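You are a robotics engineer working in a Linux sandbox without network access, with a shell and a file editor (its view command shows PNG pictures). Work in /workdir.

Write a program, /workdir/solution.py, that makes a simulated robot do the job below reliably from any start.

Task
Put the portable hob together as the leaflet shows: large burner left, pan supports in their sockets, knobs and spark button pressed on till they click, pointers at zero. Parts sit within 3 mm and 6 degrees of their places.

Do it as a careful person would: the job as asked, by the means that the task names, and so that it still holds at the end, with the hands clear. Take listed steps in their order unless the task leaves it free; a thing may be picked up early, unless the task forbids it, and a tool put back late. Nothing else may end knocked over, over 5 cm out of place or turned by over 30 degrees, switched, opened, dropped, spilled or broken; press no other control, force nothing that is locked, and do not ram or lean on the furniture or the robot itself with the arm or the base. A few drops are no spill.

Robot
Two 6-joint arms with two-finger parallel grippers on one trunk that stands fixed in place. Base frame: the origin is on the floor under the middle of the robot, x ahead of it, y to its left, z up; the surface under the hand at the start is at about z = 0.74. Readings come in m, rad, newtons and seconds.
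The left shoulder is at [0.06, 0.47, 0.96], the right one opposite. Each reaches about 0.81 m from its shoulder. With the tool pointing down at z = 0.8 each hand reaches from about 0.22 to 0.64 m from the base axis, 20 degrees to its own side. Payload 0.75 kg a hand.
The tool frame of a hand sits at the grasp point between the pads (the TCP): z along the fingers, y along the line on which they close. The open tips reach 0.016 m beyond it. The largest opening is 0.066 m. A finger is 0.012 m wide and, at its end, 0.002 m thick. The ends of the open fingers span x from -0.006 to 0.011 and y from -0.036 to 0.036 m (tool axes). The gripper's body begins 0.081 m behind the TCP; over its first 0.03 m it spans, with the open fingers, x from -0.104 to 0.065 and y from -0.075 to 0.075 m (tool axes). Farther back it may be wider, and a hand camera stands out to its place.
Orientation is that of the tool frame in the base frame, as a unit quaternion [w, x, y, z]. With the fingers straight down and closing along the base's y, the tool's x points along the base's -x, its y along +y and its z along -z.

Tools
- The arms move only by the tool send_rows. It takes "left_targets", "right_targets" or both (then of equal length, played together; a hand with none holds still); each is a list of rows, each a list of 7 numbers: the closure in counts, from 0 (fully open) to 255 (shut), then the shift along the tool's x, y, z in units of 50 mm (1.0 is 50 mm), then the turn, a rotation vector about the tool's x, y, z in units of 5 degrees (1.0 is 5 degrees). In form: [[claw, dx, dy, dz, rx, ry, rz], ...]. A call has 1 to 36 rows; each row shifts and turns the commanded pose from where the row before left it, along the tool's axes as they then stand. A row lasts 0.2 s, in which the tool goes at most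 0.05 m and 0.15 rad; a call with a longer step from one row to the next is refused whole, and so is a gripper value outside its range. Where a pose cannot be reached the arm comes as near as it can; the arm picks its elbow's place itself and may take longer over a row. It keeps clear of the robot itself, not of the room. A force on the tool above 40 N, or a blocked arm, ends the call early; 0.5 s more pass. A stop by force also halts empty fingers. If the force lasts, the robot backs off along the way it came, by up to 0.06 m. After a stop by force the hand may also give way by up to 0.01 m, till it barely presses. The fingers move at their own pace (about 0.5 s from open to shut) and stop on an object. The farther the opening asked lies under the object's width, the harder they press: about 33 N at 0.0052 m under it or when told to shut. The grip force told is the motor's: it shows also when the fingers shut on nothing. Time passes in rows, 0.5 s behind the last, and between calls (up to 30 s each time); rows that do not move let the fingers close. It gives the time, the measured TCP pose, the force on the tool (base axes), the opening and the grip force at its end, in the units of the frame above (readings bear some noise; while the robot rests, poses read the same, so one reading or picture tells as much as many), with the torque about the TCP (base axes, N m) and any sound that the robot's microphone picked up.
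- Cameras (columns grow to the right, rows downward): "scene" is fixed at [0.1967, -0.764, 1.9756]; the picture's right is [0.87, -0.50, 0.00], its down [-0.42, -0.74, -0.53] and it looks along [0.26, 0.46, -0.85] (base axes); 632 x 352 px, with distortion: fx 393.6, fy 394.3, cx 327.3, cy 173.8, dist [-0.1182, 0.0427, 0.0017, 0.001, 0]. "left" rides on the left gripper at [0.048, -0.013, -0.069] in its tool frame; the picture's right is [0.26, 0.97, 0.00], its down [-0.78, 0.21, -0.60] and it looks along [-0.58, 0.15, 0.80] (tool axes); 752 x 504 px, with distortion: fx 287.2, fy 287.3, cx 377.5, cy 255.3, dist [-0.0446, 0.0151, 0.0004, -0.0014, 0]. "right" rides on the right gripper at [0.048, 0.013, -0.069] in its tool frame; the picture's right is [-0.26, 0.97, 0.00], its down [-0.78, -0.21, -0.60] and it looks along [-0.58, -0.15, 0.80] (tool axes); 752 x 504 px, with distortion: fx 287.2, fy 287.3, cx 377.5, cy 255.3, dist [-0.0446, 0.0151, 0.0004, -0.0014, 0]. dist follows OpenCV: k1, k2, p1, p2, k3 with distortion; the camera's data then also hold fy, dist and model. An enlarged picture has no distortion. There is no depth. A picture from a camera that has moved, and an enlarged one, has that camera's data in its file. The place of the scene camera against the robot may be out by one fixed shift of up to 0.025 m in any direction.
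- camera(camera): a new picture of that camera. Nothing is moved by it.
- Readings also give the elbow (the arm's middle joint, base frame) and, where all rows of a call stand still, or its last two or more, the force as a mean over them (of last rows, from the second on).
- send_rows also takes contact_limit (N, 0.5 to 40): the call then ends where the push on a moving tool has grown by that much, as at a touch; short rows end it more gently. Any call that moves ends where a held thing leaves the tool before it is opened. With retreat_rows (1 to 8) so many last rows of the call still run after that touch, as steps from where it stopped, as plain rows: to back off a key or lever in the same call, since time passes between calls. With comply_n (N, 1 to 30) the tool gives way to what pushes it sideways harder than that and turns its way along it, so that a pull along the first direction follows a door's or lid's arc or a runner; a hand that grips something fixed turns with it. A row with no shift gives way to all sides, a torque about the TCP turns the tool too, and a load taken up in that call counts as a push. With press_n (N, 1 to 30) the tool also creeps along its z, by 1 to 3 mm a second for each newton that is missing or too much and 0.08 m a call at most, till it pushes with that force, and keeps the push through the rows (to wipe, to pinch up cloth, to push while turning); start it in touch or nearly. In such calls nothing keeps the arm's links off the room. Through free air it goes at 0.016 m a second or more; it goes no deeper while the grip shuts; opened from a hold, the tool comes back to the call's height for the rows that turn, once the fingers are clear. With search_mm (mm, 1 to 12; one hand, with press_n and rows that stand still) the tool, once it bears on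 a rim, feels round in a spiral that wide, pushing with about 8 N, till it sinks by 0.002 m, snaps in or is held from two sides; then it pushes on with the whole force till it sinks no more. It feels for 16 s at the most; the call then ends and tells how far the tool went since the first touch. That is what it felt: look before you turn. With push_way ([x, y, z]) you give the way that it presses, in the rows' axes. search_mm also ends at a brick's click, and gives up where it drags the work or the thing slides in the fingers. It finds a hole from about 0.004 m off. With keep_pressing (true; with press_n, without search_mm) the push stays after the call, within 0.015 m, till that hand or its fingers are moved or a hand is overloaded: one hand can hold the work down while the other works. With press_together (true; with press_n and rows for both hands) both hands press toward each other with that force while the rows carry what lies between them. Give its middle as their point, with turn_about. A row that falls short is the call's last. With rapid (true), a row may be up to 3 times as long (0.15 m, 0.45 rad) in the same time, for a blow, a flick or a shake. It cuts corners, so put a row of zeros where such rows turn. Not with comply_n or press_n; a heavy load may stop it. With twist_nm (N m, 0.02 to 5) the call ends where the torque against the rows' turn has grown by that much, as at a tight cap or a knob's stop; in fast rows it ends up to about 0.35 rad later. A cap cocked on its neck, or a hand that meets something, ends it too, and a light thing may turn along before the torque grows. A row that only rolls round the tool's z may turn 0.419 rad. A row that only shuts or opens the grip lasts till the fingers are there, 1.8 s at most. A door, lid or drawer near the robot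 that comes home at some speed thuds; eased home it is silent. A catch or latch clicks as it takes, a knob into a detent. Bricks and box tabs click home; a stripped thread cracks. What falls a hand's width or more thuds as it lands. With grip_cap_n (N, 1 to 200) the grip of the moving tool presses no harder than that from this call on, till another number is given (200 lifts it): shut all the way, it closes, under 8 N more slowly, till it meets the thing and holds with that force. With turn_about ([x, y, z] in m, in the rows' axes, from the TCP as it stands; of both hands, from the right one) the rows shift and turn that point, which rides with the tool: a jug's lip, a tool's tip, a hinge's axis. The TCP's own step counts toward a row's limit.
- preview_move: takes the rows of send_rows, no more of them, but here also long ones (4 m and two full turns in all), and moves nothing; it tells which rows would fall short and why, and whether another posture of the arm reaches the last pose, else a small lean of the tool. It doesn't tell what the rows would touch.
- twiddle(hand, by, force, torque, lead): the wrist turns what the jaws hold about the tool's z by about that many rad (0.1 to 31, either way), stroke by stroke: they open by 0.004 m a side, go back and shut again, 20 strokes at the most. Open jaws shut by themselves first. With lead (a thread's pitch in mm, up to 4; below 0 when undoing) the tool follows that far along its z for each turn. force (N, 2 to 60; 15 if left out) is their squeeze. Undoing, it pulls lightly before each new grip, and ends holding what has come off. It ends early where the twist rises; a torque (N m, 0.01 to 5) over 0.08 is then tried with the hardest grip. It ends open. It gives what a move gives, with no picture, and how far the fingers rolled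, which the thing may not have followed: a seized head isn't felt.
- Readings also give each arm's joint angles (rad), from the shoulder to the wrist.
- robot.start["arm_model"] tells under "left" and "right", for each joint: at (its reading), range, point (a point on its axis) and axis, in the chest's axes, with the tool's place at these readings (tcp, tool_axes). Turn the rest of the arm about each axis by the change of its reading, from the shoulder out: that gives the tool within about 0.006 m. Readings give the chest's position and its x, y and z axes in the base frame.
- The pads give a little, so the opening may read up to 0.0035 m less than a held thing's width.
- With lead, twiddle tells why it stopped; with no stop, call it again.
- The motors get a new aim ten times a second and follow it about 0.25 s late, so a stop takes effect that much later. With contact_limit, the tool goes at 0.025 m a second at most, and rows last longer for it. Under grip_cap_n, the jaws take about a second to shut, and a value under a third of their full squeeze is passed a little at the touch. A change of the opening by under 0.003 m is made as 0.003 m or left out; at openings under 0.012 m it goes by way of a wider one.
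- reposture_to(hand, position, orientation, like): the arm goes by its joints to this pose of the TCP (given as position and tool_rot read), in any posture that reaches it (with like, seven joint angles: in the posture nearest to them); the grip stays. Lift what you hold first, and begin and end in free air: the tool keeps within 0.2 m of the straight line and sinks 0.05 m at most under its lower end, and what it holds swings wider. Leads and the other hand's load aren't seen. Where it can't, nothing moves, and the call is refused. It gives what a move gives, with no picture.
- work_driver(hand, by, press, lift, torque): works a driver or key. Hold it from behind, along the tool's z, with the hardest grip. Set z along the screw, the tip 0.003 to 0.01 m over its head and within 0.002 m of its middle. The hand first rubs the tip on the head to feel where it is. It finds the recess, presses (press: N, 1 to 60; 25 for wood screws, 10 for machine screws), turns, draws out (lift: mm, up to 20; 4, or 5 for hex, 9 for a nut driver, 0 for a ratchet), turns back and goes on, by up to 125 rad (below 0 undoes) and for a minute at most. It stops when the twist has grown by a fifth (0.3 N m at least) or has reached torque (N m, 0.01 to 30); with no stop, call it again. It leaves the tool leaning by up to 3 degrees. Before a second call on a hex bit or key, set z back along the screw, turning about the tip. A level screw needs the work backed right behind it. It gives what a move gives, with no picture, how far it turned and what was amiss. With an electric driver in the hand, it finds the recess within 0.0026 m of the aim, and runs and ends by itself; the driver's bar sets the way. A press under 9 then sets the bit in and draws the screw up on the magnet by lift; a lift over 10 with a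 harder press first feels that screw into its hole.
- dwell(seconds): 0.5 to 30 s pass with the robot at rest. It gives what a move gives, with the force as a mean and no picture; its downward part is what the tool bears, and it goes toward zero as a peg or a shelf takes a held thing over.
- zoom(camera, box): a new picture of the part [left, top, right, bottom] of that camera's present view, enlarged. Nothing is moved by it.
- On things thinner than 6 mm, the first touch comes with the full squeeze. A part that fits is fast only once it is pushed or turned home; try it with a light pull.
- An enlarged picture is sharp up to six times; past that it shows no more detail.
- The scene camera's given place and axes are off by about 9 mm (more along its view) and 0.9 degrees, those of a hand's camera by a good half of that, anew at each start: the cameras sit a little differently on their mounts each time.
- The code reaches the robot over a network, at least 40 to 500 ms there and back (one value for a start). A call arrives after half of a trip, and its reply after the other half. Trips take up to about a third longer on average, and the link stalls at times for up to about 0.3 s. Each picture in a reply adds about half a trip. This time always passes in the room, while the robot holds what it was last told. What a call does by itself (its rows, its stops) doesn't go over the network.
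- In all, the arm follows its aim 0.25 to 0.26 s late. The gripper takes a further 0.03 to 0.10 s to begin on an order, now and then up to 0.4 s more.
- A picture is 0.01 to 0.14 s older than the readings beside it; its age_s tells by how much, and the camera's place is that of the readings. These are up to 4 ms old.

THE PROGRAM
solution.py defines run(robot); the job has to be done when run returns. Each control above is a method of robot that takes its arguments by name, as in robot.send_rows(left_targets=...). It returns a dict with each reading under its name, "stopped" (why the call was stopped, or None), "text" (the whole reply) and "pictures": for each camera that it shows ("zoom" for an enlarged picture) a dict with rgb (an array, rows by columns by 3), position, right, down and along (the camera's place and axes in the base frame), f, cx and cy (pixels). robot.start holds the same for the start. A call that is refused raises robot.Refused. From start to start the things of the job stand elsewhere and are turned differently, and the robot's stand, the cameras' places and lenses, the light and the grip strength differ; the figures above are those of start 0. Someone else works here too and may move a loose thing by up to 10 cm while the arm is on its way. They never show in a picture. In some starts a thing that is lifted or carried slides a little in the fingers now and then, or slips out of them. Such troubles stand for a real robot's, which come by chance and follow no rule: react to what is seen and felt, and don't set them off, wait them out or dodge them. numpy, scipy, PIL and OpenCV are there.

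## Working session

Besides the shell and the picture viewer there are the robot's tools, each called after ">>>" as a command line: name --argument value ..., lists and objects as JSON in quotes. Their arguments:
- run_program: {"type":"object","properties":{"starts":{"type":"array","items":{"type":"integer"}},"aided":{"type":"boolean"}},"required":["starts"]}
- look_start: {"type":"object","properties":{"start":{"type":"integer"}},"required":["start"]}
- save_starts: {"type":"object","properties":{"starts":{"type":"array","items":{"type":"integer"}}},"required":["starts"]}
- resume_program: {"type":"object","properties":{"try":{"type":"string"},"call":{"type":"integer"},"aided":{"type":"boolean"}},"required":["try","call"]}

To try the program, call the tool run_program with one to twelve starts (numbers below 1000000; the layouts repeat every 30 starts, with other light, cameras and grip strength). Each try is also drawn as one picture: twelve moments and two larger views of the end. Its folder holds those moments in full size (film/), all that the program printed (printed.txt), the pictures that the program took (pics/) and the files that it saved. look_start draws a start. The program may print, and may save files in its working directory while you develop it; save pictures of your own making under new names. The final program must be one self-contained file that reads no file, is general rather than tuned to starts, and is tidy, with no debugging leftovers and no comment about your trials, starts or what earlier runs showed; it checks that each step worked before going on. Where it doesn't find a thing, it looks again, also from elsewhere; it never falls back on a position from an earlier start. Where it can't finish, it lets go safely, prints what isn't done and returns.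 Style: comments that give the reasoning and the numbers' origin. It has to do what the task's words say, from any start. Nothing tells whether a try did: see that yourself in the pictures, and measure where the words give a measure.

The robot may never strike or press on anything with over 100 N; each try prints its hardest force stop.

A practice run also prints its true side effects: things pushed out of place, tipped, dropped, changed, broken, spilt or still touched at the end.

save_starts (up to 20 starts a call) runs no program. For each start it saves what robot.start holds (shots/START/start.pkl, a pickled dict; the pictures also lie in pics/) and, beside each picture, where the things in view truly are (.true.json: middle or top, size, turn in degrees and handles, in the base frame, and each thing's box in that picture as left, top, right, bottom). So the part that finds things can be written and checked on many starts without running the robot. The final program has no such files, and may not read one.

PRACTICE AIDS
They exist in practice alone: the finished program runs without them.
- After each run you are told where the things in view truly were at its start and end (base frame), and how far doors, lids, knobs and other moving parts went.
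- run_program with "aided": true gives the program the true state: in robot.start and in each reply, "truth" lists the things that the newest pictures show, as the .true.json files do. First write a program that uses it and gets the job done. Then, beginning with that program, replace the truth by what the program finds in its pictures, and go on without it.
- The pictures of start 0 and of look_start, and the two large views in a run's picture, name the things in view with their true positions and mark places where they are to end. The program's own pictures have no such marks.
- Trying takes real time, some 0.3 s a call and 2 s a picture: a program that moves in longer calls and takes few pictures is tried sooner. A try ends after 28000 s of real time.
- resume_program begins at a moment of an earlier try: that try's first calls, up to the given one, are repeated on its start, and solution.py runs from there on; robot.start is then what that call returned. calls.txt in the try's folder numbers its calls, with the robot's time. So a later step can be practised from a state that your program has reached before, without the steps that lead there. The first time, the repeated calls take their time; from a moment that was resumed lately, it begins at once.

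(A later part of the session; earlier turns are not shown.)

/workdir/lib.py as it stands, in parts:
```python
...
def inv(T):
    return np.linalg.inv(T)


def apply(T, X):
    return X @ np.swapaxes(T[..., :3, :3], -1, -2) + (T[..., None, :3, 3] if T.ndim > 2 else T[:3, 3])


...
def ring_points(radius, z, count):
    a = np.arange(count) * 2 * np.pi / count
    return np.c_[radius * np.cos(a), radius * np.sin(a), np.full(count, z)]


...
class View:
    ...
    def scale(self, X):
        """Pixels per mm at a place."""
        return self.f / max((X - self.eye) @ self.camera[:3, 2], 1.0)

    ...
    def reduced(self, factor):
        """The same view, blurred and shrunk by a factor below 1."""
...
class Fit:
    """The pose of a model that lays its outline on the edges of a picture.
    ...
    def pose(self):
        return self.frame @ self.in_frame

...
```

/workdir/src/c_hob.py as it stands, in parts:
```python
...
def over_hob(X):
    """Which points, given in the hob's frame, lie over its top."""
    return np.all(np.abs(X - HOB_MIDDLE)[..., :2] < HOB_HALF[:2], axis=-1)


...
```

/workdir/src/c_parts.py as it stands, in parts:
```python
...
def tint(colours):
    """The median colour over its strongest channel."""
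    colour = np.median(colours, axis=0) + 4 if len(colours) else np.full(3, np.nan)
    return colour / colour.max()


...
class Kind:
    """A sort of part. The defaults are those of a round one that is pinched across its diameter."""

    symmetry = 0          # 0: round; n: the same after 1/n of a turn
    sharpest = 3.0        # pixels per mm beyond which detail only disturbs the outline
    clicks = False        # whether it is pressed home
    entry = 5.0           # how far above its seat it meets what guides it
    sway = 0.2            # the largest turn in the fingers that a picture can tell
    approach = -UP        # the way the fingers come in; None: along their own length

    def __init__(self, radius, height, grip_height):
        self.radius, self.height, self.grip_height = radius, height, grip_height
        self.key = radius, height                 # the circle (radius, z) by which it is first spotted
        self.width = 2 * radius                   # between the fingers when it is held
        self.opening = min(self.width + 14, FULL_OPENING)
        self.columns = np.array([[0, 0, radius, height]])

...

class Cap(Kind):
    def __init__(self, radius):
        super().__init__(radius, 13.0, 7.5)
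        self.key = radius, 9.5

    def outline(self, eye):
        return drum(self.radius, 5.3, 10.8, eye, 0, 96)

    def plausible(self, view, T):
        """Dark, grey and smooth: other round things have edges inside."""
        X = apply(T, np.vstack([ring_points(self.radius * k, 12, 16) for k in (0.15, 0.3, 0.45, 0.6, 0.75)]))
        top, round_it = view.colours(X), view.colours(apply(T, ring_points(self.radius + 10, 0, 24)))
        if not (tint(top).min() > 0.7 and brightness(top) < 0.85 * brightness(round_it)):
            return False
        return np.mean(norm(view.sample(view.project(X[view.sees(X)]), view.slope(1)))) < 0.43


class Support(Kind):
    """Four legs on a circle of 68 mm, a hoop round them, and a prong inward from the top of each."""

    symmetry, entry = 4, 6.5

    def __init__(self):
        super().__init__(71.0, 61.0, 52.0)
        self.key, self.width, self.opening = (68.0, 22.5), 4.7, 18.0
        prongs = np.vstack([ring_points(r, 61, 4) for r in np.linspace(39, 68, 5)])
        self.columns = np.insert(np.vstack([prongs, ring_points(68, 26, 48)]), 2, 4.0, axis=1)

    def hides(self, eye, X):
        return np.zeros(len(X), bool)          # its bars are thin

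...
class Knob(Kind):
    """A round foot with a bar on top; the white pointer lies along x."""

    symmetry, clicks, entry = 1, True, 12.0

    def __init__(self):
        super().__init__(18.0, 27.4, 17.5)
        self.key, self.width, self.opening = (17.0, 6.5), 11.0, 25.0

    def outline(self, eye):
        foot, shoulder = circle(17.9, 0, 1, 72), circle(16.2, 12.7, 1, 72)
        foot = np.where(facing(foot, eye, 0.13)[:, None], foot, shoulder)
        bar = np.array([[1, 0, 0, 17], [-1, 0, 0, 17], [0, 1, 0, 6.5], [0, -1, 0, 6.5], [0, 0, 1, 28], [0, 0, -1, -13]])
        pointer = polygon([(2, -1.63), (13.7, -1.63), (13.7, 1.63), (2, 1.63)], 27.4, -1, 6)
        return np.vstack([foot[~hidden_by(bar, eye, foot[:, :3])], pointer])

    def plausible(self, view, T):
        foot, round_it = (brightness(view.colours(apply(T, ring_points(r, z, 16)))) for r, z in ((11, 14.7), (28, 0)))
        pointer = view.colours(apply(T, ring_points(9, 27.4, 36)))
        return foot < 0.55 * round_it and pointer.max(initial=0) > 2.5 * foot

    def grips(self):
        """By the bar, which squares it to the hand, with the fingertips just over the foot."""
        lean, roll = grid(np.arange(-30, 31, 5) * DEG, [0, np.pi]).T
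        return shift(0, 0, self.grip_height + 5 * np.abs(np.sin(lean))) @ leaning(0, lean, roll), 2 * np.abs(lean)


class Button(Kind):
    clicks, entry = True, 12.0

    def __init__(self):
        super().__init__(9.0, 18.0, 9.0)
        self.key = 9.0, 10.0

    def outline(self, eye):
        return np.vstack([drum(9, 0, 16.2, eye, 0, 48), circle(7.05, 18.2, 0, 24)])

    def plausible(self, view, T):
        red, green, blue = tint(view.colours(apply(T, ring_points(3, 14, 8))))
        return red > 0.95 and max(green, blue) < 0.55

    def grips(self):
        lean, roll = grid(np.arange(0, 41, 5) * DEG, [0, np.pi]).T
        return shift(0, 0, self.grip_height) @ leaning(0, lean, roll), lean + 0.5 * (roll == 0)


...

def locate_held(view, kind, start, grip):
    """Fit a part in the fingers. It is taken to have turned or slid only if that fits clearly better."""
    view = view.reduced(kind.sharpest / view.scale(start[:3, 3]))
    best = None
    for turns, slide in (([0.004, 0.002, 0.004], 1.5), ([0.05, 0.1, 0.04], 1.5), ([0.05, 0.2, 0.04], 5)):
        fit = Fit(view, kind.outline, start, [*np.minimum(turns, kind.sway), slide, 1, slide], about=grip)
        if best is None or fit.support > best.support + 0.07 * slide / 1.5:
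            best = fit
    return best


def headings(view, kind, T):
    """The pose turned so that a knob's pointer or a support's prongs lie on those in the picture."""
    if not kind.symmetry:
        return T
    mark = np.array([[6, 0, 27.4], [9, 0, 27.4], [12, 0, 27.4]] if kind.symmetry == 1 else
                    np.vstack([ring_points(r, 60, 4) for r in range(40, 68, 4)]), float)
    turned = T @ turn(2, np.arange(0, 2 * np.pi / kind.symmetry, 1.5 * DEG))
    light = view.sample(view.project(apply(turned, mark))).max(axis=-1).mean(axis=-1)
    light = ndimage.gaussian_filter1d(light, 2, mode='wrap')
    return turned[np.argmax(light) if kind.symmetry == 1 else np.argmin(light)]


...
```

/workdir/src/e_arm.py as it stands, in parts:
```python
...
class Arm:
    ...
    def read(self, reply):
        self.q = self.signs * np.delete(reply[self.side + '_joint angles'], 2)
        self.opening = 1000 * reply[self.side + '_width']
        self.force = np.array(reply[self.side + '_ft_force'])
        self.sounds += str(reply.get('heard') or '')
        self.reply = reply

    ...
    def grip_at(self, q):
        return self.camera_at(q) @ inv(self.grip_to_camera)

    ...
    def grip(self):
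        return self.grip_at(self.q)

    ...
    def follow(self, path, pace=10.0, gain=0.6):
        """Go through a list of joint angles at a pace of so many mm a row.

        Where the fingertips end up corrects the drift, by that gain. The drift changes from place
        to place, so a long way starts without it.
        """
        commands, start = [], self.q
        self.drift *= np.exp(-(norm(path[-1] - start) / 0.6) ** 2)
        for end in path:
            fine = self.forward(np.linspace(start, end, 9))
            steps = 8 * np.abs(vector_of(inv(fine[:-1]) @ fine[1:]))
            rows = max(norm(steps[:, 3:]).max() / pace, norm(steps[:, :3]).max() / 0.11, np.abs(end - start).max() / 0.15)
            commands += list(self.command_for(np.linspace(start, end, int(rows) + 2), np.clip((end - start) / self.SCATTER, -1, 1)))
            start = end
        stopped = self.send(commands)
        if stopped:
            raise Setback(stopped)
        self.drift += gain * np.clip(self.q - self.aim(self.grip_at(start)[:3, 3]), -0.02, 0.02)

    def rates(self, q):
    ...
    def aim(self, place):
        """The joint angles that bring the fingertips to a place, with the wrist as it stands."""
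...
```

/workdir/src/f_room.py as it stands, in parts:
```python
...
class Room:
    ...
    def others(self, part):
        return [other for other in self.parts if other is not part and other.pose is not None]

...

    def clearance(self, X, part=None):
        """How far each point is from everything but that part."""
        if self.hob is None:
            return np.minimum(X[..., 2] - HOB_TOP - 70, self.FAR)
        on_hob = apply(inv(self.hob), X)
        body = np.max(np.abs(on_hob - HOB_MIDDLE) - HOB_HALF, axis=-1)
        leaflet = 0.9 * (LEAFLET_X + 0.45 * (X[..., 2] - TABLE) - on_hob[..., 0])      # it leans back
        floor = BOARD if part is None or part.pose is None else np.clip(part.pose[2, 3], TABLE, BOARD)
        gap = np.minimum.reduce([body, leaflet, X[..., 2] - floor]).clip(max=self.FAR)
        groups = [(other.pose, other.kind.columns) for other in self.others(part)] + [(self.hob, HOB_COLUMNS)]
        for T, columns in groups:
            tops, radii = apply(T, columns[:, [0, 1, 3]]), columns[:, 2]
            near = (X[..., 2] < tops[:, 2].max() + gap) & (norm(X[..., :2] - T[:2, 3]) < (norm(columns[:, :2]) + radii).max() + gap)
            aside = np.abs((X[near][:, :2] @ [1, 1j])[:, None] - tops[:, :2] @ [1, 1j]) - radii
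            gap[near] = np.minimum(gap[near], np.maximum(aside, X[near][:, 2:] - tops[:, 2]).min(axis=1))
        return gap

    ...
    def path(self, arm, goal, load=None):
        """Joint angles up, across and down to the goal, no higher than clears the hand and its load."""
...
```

View /workdir/start0/pics/000_scene.png

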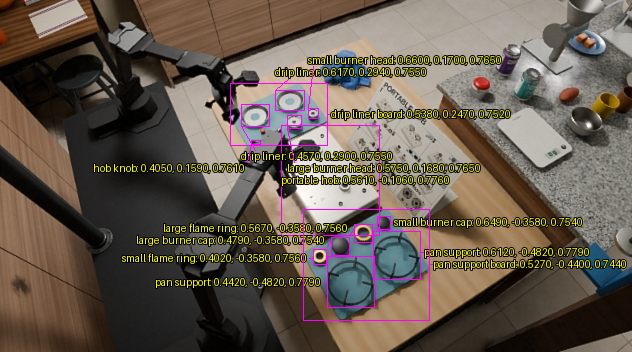

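```bash
cd /workdir && cat ev1.py ev2.py ev3.py ds.py off.py e7.py; ls runs; ls runs/016*start1
```

```text
"""cache local hob estimates"""
from ds import *
import sys,pickle
from multiprocessing import Pool
cv2.setNumThreads(1)
SEQ=[s for s in sequences(sys.argv[1]) if not(s['tag'].endswith('016_start1') and s['steps'][0]['n']>400)]
def blinds(st): return [(T,KINDS[k].hides) for T,k in st['others']]
def run(i):
    s=SEQ[i]; k=KINDS[s['kind']]; out={}; loc=None
    for st in s['steps']:
        if st['phase']=='pick' or 'true' not in st: continue
        v=getview(s['L'],st['n']); vb=v.behind(blinds(st)+[(st['pose'],k.hides)]); goal=shift(s['goal'])
        H=st['hob'] if loc is None else loc
        f=Fit(vb,hob_outline,H,[.006,.006,.006,3,3,1.5] if loc is None else [.003,.003,.003,.8,.8,.8],about=H@goal)
        if f.support>.6 and f.count>15: loc=f.pose
        out[s['tag'],st['n']]=(st['hob'] if loc is None else loc,f.support,f.count,s['kind'],(inv(st['hob'])@f.pose@goal)[:3,3]-s['goal'])
    return out
if __name__=='__main__':
    R=Pool(2).map(run,range(len(SEQ))); pickle.dump({k:v for r in R for k,v in r.items()},open('/tmp/hob%s.pkl'%sys.argv[1],'wb'))
    for kind in('Liner','Head','Ring','Cap','Supp','Knob','Butt'):
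        S=[list(q.values()) for q in R if q and list(q.values())[0][3].startswith(kind)]
        dev=np.vstack([np.array([r[4] for r in q])-np.median([r[4] for r in q],0) for q in S]); sup=[r[1] for q in S for r in q]; cnt=[r[2] for q in S for r in q]; al=np.array([r[4] for q in S for r in q])
        print('  %-6s lat'%kind,np.percentile(norm(dev[:,:2]),[50,90,99,100]),'z',np.percentile(abs(dev[:,2]),[50,90,100]),'sup',np.percentile(sup,[0,5,50]),'n',np.percentile(cnt,[0,5,50]),'abs',np.percentile(norm(al[:,:2]),[50,90,100]),np.percentile(al[:,2],[0,50,100]))
"""held estimators vs truth"""
from ds import *
import sys,pickle
from multiprocessing import Pool
cv2.setNumThreads(1)
HB=pickle.load(open('/tmp/hob%s.pkl'%sys.argv[1],'rb'))
SEQ=[s for s in sequences(sys.argv[1]) if not(s['tag'].endswith('016_start1') and s['steps'][0]['n']>400) and s['kind'].startswith(tuple(sys.argv[2].split(',')))]
def squared(held,k):
    p=held[:3,3].copy()
    if k.radius<50: held=shift(0,-p[1]-(held[:3,2]*k.grip_height)[1],0)@held
    return held
def run(i):
    s=SEQ[i]; k=KINDS[s['kind']]; out=[]; held={}
    for j,st in enumerate([st for st in s['steps'] if st['phase']=='held' and 'true' in st]):
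        v=getview(s['L'],st['n']); G=st['grip']; H=HB[s['tag'],st['n']][0]; r=dict(tag=s['tag'],n=st['n'],kind=s['kind'],j=j,tilt=st['tilt'],true=st['true']-s['goal'])
        if not held: h0=inv(G)@st['start']; held=dict(pick=h0,sq=squared(h0,k),A=squared(h0,k),S=squared(h0,k))
        v=v.reduced(k.sharpest/v.scale(st['start'][:3,3])); sup={}
        f=Fit(v,k.outline,G@held['A'],[.004,.002,.004,1.5,1,1.5],about=G); held['A']=inv(G)@f.pose; sup['A']=f.support
        f=Fit(v,k.outline,G@held['S'],[.02,.01,.03,1,.7,1] if j==0 else [.002,.002,.002,.3,.3,.3],about=G,search=j==0); held['S']=inv(G)@f.pose; sup['S']=f.support
        f=Fit(v,k.outline,f.pose,[.05,.1,.04,1.5,1,1.5],about=G); sup['B']=f.support
        P={n:G@h for n,h in held.items()}; P['B']=f.pose; P['run']=st['pose']
        for n,T in P.items(): r[n]=(apply(inv(H),T[:3,3])-st['true'],tilt_of(inv(H)@T)/DEG,sup.get(n,st['support']))
        out.append(r)
    return out
if __name__=='__main__':
    R=Pool(2).map(run,range(len(SEQ))); pickle.dump(R,open('/tmp/ev2.pkl','wb'))
    for kind in sorted({s['kind'] for s in SEQ}):
        rs=[r for q in R for r in q if r['kind']==kind and r['j']<4]
        for n in('pick','sq','A','S','B','run'):
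            e=np.array([r[n][0] for r in rs]); print('%-9s %-4s lat'%(kind,n),np.percentile(norm(e[:,:2]),[50,90,100]).round(1),'z',np.percentile(e[:,2],[0,10,50,90,100]).round(1),'tilt err',np.percentile([abs(r[n][1]-r['tilt']) for r in rs],[50,90,100]).round(1),'sup',np.percentile([r[n][2] for r in rs],[0,10,50]))
"""after-release estimators vs truth; pick supports"""
from ds import *
import sys,pickle
from multiprocessing import Pool
cv2.setNumThreads(1)
HB=pickle.load(open('/tmp/hob%s.pkl'%sys.argv[1],'rb'))
SEQ=[s for s in sequences(sys.argv[1]) if not(s['tag'].endswith('016_start1') and s['steps'][0]['n']>400)]
def run(i):
    s=SEQ[i]; k=KINDS[s['kind']]; out=[]
    for st in [st for st in s['steps'] if st['phase']=='after' and 'true' in st and norm(st['true']-s['goal'])<10 and abs(s['goal'][1]) in(0,90)]:
        v=getview(s['L'],st['n']); H,hs,hc=HB[s['tag'],st['n']][:3]; r=dict(tag=s['tag'],n=st['n'],kind=s['kind'],true=st['true']-s['goal'],hc=hc)
        v=v.behind([(T,KINDS[kk].hides) for T,kk in st['others']]+[(H,hob_hides)]*(k.radius>57 and k.radius<60)).reduced(k.sharpest/v.scale(st['start'][:3,3]))
        seat=H@shift(s['goal']); y=yaw_of(inv(seat)@st['start']); 
        if k.symmetry: seat=seat@turn(2,y-wrap(y,2*np.pi/k.symmetry))
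        f=Fit(v,k.outline,seat,[.003,.003,.03 if k.symmetry else 1e-4,1.2,1.2,.3]); r['A']=(apply(inv(H),f.pose[:3,3])-st['true'],f.support,f.count,yaw_of(inv(seat)@f.pose)/DEG)
        f=Fit(v,k.outline,st['start'],[.03,.03,.05 if k.symmetry else 1e-4,2.5,2.5,2.5]); r['B']=(apply(inv(H),f.pose[:3,3])-st['true'],f.support,f.count,0)
        out.append(r)
    return out
if __name__=='__main__':
    R=Pool(2).map(run,range(len(SEQ)))
    for kind in sorted({s['kind'] for s in SEQ}):
        rs=[r for q in R for r in q if r['kind']==kind]
        for n in 'AB':
            e=np.array([r[n][0] for r in rs]); print('%-9s %-4s lat'%(kind,n),np.percentile(norm(e[:,:2]),[50,90,100]).round(1),'z',np.percentile(e[:,2],[0,50,100]).round(1),'sup',np.percentile([r[n][1] for r in rs],[0,10,50]),'n',min(r[n][2] for r in rs),'yaw %.1f'%max(abs(r[n][3]) for r in rs),'lead %.2f'%max(r['B'][1]-r['A'][1] for r in rs) if n=='B' else 'hobn %d'%min(r['hc'] for r in rs))
        print('     pick sup',np.sort([st['support'] for s in SEQ if s['kind']==kind for st in s['steps'] if st['phase']=='pick'])[:8])
    for q in R:
        for r in q:
            if r['kind']=='Support71': print(r['tag'],r['n'],r['true'][:2],r['true'][:2]+r['A'][0][:2],r['hc'])
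"""dataset of placements from aided runs: sequences of held looks, with truth in the hob frame"""
import re
from off import *
NAMES={'Liner57':'drip liner','Head22':'small burner head','Head29':'large burner head','Ring29':'large flame ring','Ring22':'small flame ring','Cap29':'large burner cap','Cap22':'small burner cap','Support71':'pan support','Knob18':'hob knob','Button9':'spark button'}
BYNAME={v:k for k,v in NAMES.items()}
def tpos(t,k): 
    z=t['centre'][2]*1e3-KINDS[k].height/2-(0.5 if k=='Support71' else 0)
    if 'foot_top_z' in t: z=(z+np.mean(t['foot_top_z'])*1e3-KINDS[k].height/2)/2
    return np.r_[np.array(t['centre'][:2])*1e3,z]
def true_hobs(L):
    """n -> hob pose; refined by the seated parts"""
    raw={}; P={}
    for n,name,kw,r in L.log:
        tr=r.get('truth') or []; h=[t for t in tr if t['name']=='portable hob']
        if name!='zoom' or not h: continue
        key=(*h[0]['centre'][:2],h[0]['yaw']); raw[n]=key
        H=shift(key[0]*1e3,key[1]*1e3,HOB_TOP)@turn(2,(key[2]+90)*DEG)@shift(26,0,0)
        for t in tr:
            k=BYNAME.get(t['name'])
            if k and k[:4] in('Head','Ring','Knob','Butt','Line') and t['tilt']==0:
                p=apply(inv(H),tpos(t,k)); s=np.array([-120*(p[0]<-60),90*round(p[1]/90),28*(k[:4]=='Ring')])
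                if norm(p-s)<3.5 and abs(p[1])<100: P.setdefault(key,{})[k,s[1]]=(s,tpos(t,k))
    out={}
    for key in set(raw.values()):
        H=shift(key[0]*1e3,key[1]*1e3,HOB_TOP)@turn(2,(key[2]+90)*DEG)@shift(26,0,0); ps=list(P.get(key,{}).values())
        f=lambda x:np.concatenate([x/[.7,.7,.7*DEG]]+[(apply(H@shift(x[0],x[1],0)@turn(2,x[2]),s.astype(float))-p)[:2]/.7 for s,p in ps])
        x=least_squares(f,np.zeros(3)).x; out[key]=H@shift(x[0],x[1],0)@turn(2,x[2])
    return {n:out[k] for n,k in raw.items()}
def sequences(run):
    for d in sorted(glob.glob('/workdir/runs/'+run+'*')):
        L=Log(d); TH=true_hobs(L); goals=[]
        for l in open(d+'/log.txt'):
            if ' ROUTE ' in l: goals.append((int(l.split()[0][1:]),np.array([float(x) for x in l.split('[')[1].strip(']\n').split()])))
        looks={x['n']:x for x in L.notes if x['kind']=='look'}; seqs={}
        for x in L.notes:
            if x['kind']=='fit' and not x['spot'] and x['name'] in NAMES and goals and x['n']>goals[0][0]:
                g=[g for g in goals if g[0]<x['n']][-1]; s=seqs.setdefault(g[0],dict(L=L,tag=os.path.basename(d),kind=x['name'],goal=g[1],steps=[]))
                if x['name']!=s['kind']: continue
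                n=x['n']; lk=looks[n]; st=dict(n=n,held=bool(x.get('held')),start=x['start'],pose=x['pose'],grip=lk['grip'],hob=lk['hob'],support=x['support'],q=lk['q'],side=lk['side'])
                st['phase']='held' if st['held'] else 'after' if any(t['held'] for t in s['steps']) else 'pick'
                if n in TH:
                    F=lk['hob']@inv(TH[n]); things=[(BYNAME[t['name']],t) for t in L.by[n][3]['truth'] if t['name'] in BYNAME]
                    poses=[(k,F@shift(tpos(t,k))@turn(2,(t['yaw']+90)*DEG),t) for k,t in things]
                    mine=[p for p in poses if p[0]==s['kind'] and norm((p[1]-x['pose'])[:3,3])<25]
                    if mine:
                        st['true']=apply(inv(lk['hob']),mine[0][1][:3,3]); st['tilt']=mine[0][2]['tilt']; st['yaw']=yaw_of(inv(lk['hob'])@mine[0][1])
                        st['others']=[(p[1],p[0]) for p in poses if p is not mine[0]]
                s['steps'].append(st)
        yield from seqs.values()
from lib import *
import pickle,json,os,glob
np.set_printoptions(precision=2,suppress=True,linewidth=220)
class Log:
    def __init__(s,d):
        s.d=d if os.path.isdir(d) else glob.glob(f'/workdir/runs/{d}*')[0]; x=pickle.load(open(s.d+'/log.pkl','rb')); s.start=x['start']; s.log=x['log']; s.notes=x['notes']; s.by={l[0]:l for l in s.log}
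        s.files=sorted(glob.glob(s.d+'/pics/*_zoom.png')); zs=[l[0] for l in s.log if l[1]=='zoom']; s.file=dict(zip(zs,s.files[-len(zs):] if zs else []))
    def pic(s,n):
        p=dict(s.by[n][3]['pictures']['zoom']); p['rgb']=cv2.imread(s.file[n])[...,::-1].copy(); return p
def draw(rgb,pts,col=(0,255,0),scale=1,gamma=1):
    im=np.clip(rgb,0,255); im=(255*(im/255.)**gamma).astype(np.uint8); im=cv2.resize(im,None,fx=scale,fy=scale,interpolation=cv2.INTER_CUBIC)
    for u in np.asarray(pts).reshape(-1,2):
        if np.all(np.abs(u)<5000): cv2.circle(im,tuple(np.round(((u+0.5)*scale-0.5)*16).astype(int)),14,col,-1,cv2.LINE_AA,4)
    return im
def tile(ims,cols,out='/workdir/v/m.png',scale=1):
    h=max(i.shape[0] for i in ims);w=max(i.shape[1] for i in ims);M=np.zeros((h*((len(ims)+cols-1)//cols),w*cols,3),np.uint8)
    for k,i in enumerate(ims): M[k//cols*h:k//cols*h+i.shape[0],k%cols*w:k%cols*w+i.shape[1]]=i
    if scale!=1: M=cv2.resize(M,None,fx=scale,fy=scale,interpolation=cv2.INTER_AREA)
    cv2.imwrite(out,M[...,::-1])
def fitshape(views,shape,x0,free,reach=(3,2,1.5),show=True):
    """views: (view,pose); shape(x,eye)->outline; returns x"""
    x=np.array(x0,float); free=np.array(free)
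    for rc in reach:
        data=[]
        for v,T in views:
            eye=apply(inv(T),v.eye); o=moved(T,shape(x,eye)); m=v.sees(o[:,:3])
            if m.sum()<6: continue
            pix,n,clear=v.edges(o[m],rc); m[m]=clear; data.append((v,T,eye,m,pix[clear],n[clear]))
        def res(y):
            z=x.copy(); z[free]=y
            return np.concatenate([np.sum((v.project(apply(T,shape(z,eye)[m,:3]))-pix)*n,1) for v,T,eye,m,pix,n in data])
        s=least_squares(res,x[free],loss='cauchy',f_scale=.4,diff_step=1e-4,x_scale=1); x[free]=s.x
    if show: print(x,'n',len(s.fun),'inl %.2f'%np.mean(np.abs(s.fun)<.8),'med %.2f'%np.median(np.abs(s.fun)))
    return x
def getview(L,n):
    nt=[x for x in L.notes if x['n']==n and x['kind']=='look'][0]
    v=View(L.pic(n),nt['camera'],[(nt['grip'],partial(hidden_by,s)) for s in finger_solids(nt['opening'])]); v.note=nt; v.n=n; return v
KINDS={type(p.kind).__name__+str(int(p.kind.radius)):p.kind for p in kit()}
def fitsof(runs,name,spot=False,minsup=0):
    for r in runs:
        for d in sorted(glob.glob('/workdir/runs/'+r+'*')):
            L=Log(d); last={}
            for nt in L.notes:
                if nt['kind']=='fit' and nt['name']==name and nt['spot']==spot and nt['support']>=minsup: last[nt['n'],tuple(np.round(nt['pose'][:2,3]/30)) if spot else 0]=nt
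            for (n,_),nt in last.items():
                v=getview(L,n); v.tag=os.path.basename(d)[4:]+':%d'%n; yield v,nt
def show(v,fit,text='',crop=True):
    o=fit.outline(); u=v.project(o[:,:3]); rgb=v.rgb
    k=1
    if crop and len(u):
        c=(u.max(0)+u.min(0))/2; h=max(np.ptp(u,axis=0).max()*.62,20); k=190/h
        rgb=cv2.warpAffine(rgb,np.array([[k,0,190-k*c[0]],[0,k,190-k*c[1]]]),(380,380),flags=cv2.INTER_CUBIC); u=(u-c)*k+190
    im=draw(rgb,u,gamma=.7); cv2.putText(im,'%s %.2f %d %s'%(getattr(v,'tag',''),fit.support,fit.count,text),(4,16),0,.5,(255,255,0),1,cv2.LINE_AA); return im
def bundle(items,shape,x0,level,yaw=False,sharp=3,rounds=3,names=None,zs=1.):
    """items: (view,start); shape(x,eye)->outline with fixed length or (outline,mask)"""
    from scipy.sparse import lil_matrix
    x=np.array(x0,float); items=[(v.reduced(sharp/v.scale(T[:3,3])),shift(T[0,3],T[1,3],level)@turn(2,yaw_of(T))) for v,T in items]
    sig=np.array([.006,.006,.1 if yaw else 1e-3,5,5,zs])
    def sh(x,e):
        o=shape(x,e); return o if isinstance(o,tuple) else (o,np.ones(len(o),bool))
    for r in range(rounds):
        fits=[Fit(v,lambda e:(lambda o,m:o[m])(*sh(x,e)),T,sig*[1,1,.5,.6,.6,1]) for v,T in items]; data=[]
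        for (v,T),f in zip(items,fits):
            if f.support<(.3 if r==0 else .5): continue
            e=apply(inv(f.pose),v.eye); o,m=sh(x,e); o=moved(f.pose,o); m=m&v.sees(o[:,:3]); pix,n,c=v.edges(o[m],4 if r==0 else 2.5); m[m]=c; data.append((v,T,vector_of(inv(T)@f.pose),e,m,pix[c],n[c]))
        def res(y):
            out=[]
            for i,(v,T,_,e,m,pix,n) in enumerate(data):
                p=y[len(x)+6*i:][:6]; out+=[np.sum((v.project(apply(T@pose_of(p),sh(y[:len(x)],e)[0][m,:3]))-pix)*n,1),p/sig*.6]
            return np.concatenate(out)
        S=lil_matrix((sum(d[4].sum()+6 for d in data),len(x)+6*len(data))); S[:,:len(x)]=1; k=0
        for i,d in enumerate(data): n=d[4].sum()+6; S[k:k+n,len(x)+6*i:len(x)+6*i+6]=1; k+=n
        s=least_squares(res,np.r_[x,np.concatenate([d[2] for d in data])],jac_sparsity=S,loss='soft_l1',f_scale=.5,x_scale='jac',max_nfev=25); x=s.x[:len(x)]
    print(' '.join('%s=%.2f'%a for a in zip(names.split(),x)),'| views',len(data),'med %.2f'%np.median(np.abs(s.fun)),'sup',np.round(np.percentile([f.support for f in fits],[0,25,50]),2),'z sd %.2f'%np.std(s.x[len(x)+5::6]))
    return x,[(v,f) for (v,T),f in zip(items,fits)]
def items(name,runs=['014']): return [(v,nt['pose'] if nt['support']>.6 else nt['start']) for v,nt in fitsof(runs,name)]
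from ds import *
import sys
for s in sequences(sys.argv[1]):
    k=KINDS[s['kind']]; out=[]
    for st in s['steps']:
        if st['phase']!='pick' and 'true' in st:
            e=st['true']-s['goal']
            if e[2]<k.entry+2.5: out.append('%s%.1f/%.0f%s'%('' if st['held'] else '| ',norm(e[:2]),e[2],'t%d'%st['tilt'] if st['tilt']>1 else ''))
    if out: print(s['tag'][-6:],s['steps'][0]['n'],s['kind'],s['steps'][0]['side'][0],s['goal'][1],'q2 %.2f'%s['steps'][-2]['q'][2],' '.join(out))
002_start1
004_start13
005_start0
006_start0
007_start3
007_start7
008_start0
009_start0
009_start13
009_start21
009_start5
010_start0
010_start21
011_start0
012_start0
012_start1
012_start2
012_start4
013_start0
013_start1
013_start2
013_start4
014_start6
014_start7
014_start8
014_start9
015_start0
015_start1
015_start2
015_start3
016_start0
016_start1
016_start2
016_start3
016_start4
016_start5
016_start6
016_start7
calls.txt
ck112.pkl
ck157.pkl
ck179.pkl
ck198.pkl
ck230.pkl
ck262.pkl
ck284.pkl
ck303.pkl
ck322.pkl
ck41.pkl
ck91.pkl
film
film.png
log.pkl
log.txt
pics
printed.txt
solution.py
```

```bash
cd /workdir && cp -r src src_016 && python - <<'EOF'
import re
def sub(f,a,b,n=1):
    s=open(f).read(); assert s.count(a)>=1,(f,a); open(f,'w').write(s.replace(a,b) if n==0 else s.replace(a,b,n))
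P='src/c_parts.py'
s=open(P).read()
i=s.index('def locate_held'); j=s.index('def headings')
s=s[:i]+'''def locate_held(view, kind, start, grip, carried):
    """Fit a part in the fingers, where it may have settled a little if it was carried since the last picture.

    Glare and the hob's edges can fake a larger turn or slide, so that counts only if it fits clearly better.
    """
    view = view.reduced(kind.sharpest / view.scale(start[:3, 3]))

    def fit(turns, shifts, search=True):
        return Fit(view, kind.outline, start, [*np.minimum(turns, kind.sway), *shifts], grip, search)

    best = fit([0.02, 0.01, 0.03], [1, 0.7, 1]) if carried else fit([0.002] * 3, [0.3] * 3, search=False)
    for pitch, slide, lead, least in ((0.1, 1.5, 0.08, 0.6), (0.2, 4, 0.2, 0.65)):
        if slide < 2 or best.support < 0.55:
            slid = fit([0.05, pitch, 0.04], [slide, 1, slide])
            best = slid if slid.support > max(best.support + lead, least) else best
    return best


'''+s[j:]
open(P,'w').write(s)
sub(P,"    sway = 0.2            # the largest turn in the fingers that a picture can tell\n","    sway = 0.2            # how far it may turn in the fingers, as far as a picture can tell\n    aside = 2.5           # how near its seat it has to be before it is let go\n")
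sub(P,"class Cap(Kind):\n","class Cap(Kind):\n    sway = 0.004          # a disc's silhouette hardly shows a tilt\n\n")
sub(P,"    symmetry, entry = 4, 6.5\n","    symmetry, entry = 4, 6.5\n    aside = 1.2           # its feet have 3 mm of play in the sockets, all that the task allows\n")
sub(P,"    symmetry, clicks, entry = 1, True, 12.0\n","    symmetry, clicks, entry, sway = 1, True, 12.0, 0.03\n")
sub(P,"    clicks, entry = True, 12.0\n","    clicks, entry, sway = True, 12.0, 0.004\n")
sub(P,'''        red, green, blue = tint(view.colours(apply(T, ring_points(3, 14, 8))))
        return red > 0.95 and max(green, blue) < 0.55
''','''        """Red, where glare does not whiten it."""
        colours = view.colours(apply(T, np.vstack([ring_points(r, 12, 12) for r in (2, 4, 6, 8)]))) + 4
        return np.sum(colours[:, 1:].max(axis=1) < 0.55 * colours[:, 0]) > 14
''')
A='src/e_arm.py'
sub(A,'''        Where the fingertips end up corrects the drift, by that gain. The drift changes from place
        to place, so a long way starts without it.''','''        Where the fingertips end up corrects the drift, by that gain (one number, or one for each of
        x, y and z). The drift changes from place to place, so a long way starts without it.''')
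sub(A,'''        self.drift += gain * np.clip(self.q - self.aim(self.grip_at(start)[:3, 3]), -0.02, 0.02)
''','''        here, wanted = self.grip[:3, 3], self.grip_at(path[-1])[:3, 3]
        self.drift += np.clip(self.q - self.aim(here + gain * (wanted - here)), -0.012, 0.012)
''')
R='src/f_room.py'
sub(R,'''    def clearance(self''','''    def move_hob(self, hob):
        """The hob stands loose; where it is shifted, all that is on it goes along."""
        for part in self.others(None):
            if over_hob(apply(inv(self.hob), part.pose[:3, 3])):
                part.pose = hob @ inv(self.hob) @ part.pose
        self.hob = hob

    def clearance(self''')
EOF
grep -n "def restart" -A8 src/e_arm.py; grep -h "Refused\|refus" runs/*/log.txt runs/*/printed.txt 2>/dev/null | sort | uniq -c | head; cat runs/016_start1/printed.txt | head -40
```

```text
199:    def restart(self):
200-        """Make the commanded pose known: have the robot take the present pose as its aim."""
201-        self.command = self.command_for(self.q, 0)
202-        tool = self.forward(self.command)
203-        x, y, z, w = Rotation.from_matrix(tool[:3, :3]).as_quat()
204-        self.read(self.robot.reposture_to(hand=self.side, position=(tool[:3, 3] / 1000).tolist(), orientation=[w, x, y, z],
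205-                                          like=np.insert(self.signs * self.command, 2, 0).tolist()))
206-
207-    def set_opening(self, opening, rows=4):
      1 ['Refused', '__class__', '__delattr__', '__dict__', '__dir__', '__doc__', '__eq__', '__firstlineno__', '__format__', '__ge__', '__getattr__', '__getattribute__', '__getstate__', '__gt__', '__hash__', '__init__', '__init_subclass__', '__le__', '__lt__', '__module__', '__ne__', '__new__', '__reduce__', '__reduce_ex__', '__repr__', '__setattr__', '__sizeof__', '__static_attributes__', '__str__', '__subclasshook__', '__weakref__', '_answer', '_n', 'start']
Setback('the right knob could not be fitted')
calls 649 cpu 238
```

```bash
cd /workdir && ls /tmp/hob016.pkl && (time python ev3.py 016) 2>&1 | grep -v "^016"
```

```text
/tmp/hob016.pkl
Button9   A    lat [0.4 0.5 0.6] z [-1.2 -0.8 -0.5] sup [0.81 0.81 0.94] n 58 yaw 0.0 hobn 69
Button9   B    lat [0.6 1.8 2.4] z [-2.6 -1.   0. ] sup [0.96 0.97 0.98] n 69 yaw 0.0 lead 0.17
     pick sup [0.83 0.85 0.85 0.85 0.86 0.86 0.86 0.86]
Cap22     A    lat [0.3 0.6 0.6] z [-0.5 -0.2 -0.1] sup [0.92 0.95 0.99] n 81 yaw 0.0 hobn 76
Cap22     B    lat [0.3 0.6 0.7] z [-0.7 -0.1  0. ] sup [0.92 0.96 1.  ] n 76 yaw 0.0 lead 0.02
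     pick sup [0.71 0.73 0.79 0.86 0.94 0.96 0.97 0.97]
Cap29     A    lat [0.5 0.8 0.8] z [-0.6 -0.3 -0.2] sup [0.72 0.76 0.92] n 69 yaw 0.0 hobn 60
Cap29     B    lat [0.6 0.8 0.8] z [-0.6 -0.5 -0.4] sup [0.7  0.79 0.92] n 67 yaw 0.0 lead 0.05
     pick sup [0.73 0.73 0.74 0.75 0.76 0.78 0.78 0.83]
Head22    A    lat [0.6 0.9 1.1] z [-0.4 -0.3 -0.1] sup [0.93 0.95 0.97] n 134 yaw 0.0 hobn 67
Head22    B    lat [0.7 1.  1. ] z [-0.5 -0.3 -0.1] sup [0.93 0.95 0.96] n 134 yaw 0.0 lead 0.01
     pick sup [0.96 0.97 0.98 0.98 0.98 0.98 0.98 0.98]
Head29    A    lat [0.7 0.9 0.9] z [-0.3 -0.2 -0.1] sup [0.93 0.96 0.98] n 134 yaw 0.0 hobn 75
Head29    B    lat [0.7 0.9 0.9] z [-0.4 -0.3 -0.1] sup [0.94 0.96 0.99] n 136 yaw 0.0 lead 0.01
     pick sup [0.94 0.95 0.96 0.97 0.97 0.97 0.97 0.97]
Knob18    A    lat [0.5 0.9 1.2] z [-0.6 -0.3  0.2] sup [0.71 0.72 0.81] n 43 yaw 1.1 hobn 35
Knob18    B    lat [1.2 1.8 4.9] z [-5.4 -0.7  3.1] sup [0.57 0.65 0.86] n 42 yaw 0.0 lead 0.18
     pick sup [0.65 0.67 0.67 0.67 0.68 0.69 0.69 0.7 ]
Liner57   A    lat [0.6 0.9 1.1] z [-0.6  0.1  0.3] sup [0.67 0.7  0.83] n 38 yaw 0.0 hobn 81
Liner57   B    lat [0.7 1.4 2.1] z [-3.   0.   0.3] sup [0.44 0.66 0.74] n 41 yaw 0.0 lead 0.04
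     pick sup [0.08 0.12 0.51 0.54 0.56 0.57 0.57 0.61]
Ring22    A    lat [0.6 0.9 1.3] z [-0.2 -0.1  0.1] sup [0.79 0.8  0.87] n 95 yaw 0.0 hobn 84
Ring22    B    lat [0.4 1.3 1.7] z [-0.5  0.   0.8] sup [0.79 0.79 0.89] n 95 yaw 0.0 lead 0.04
     pick sup [0.8  0.83 0.83 0.83 0.84 0.85 0.87 0.87]
Ring29    A    lat [0.6 0.8 1.2] z [-0.4 -0.   0.2] sup [0.7  0.71 0.74] n 84 yaw 0.0 hobn 60
Ring29    B    lat [0.7 1.8 2.2] z [-0.6 -0.   4.9] sup [0.5  0.69 0.74] n 60 yaw 0.0 lead 0.08
     pick sup [0.57 0.62 0.62 0.64 0.64 0.65 0.66 0.66]
Support71 A    lat [0.6 1.1 1.9] z [-1.  -0.1  1.9] sup [0.7  0.72 0.76] n 105 yaw 0.6 hobn 17
Support71 B    lat [0.6 1.1 1.8] z [-1.  -0.1  2. ] sup [0.39 0.71 0.76] n 62 yaw 0.0 lead 0.01
     pick sup [0.7  0.71 0.72 0.72 0.72 0.73 0.73 0.75]

real	0m35.616s
user	0m59.977s
sys	0m3.677s
```

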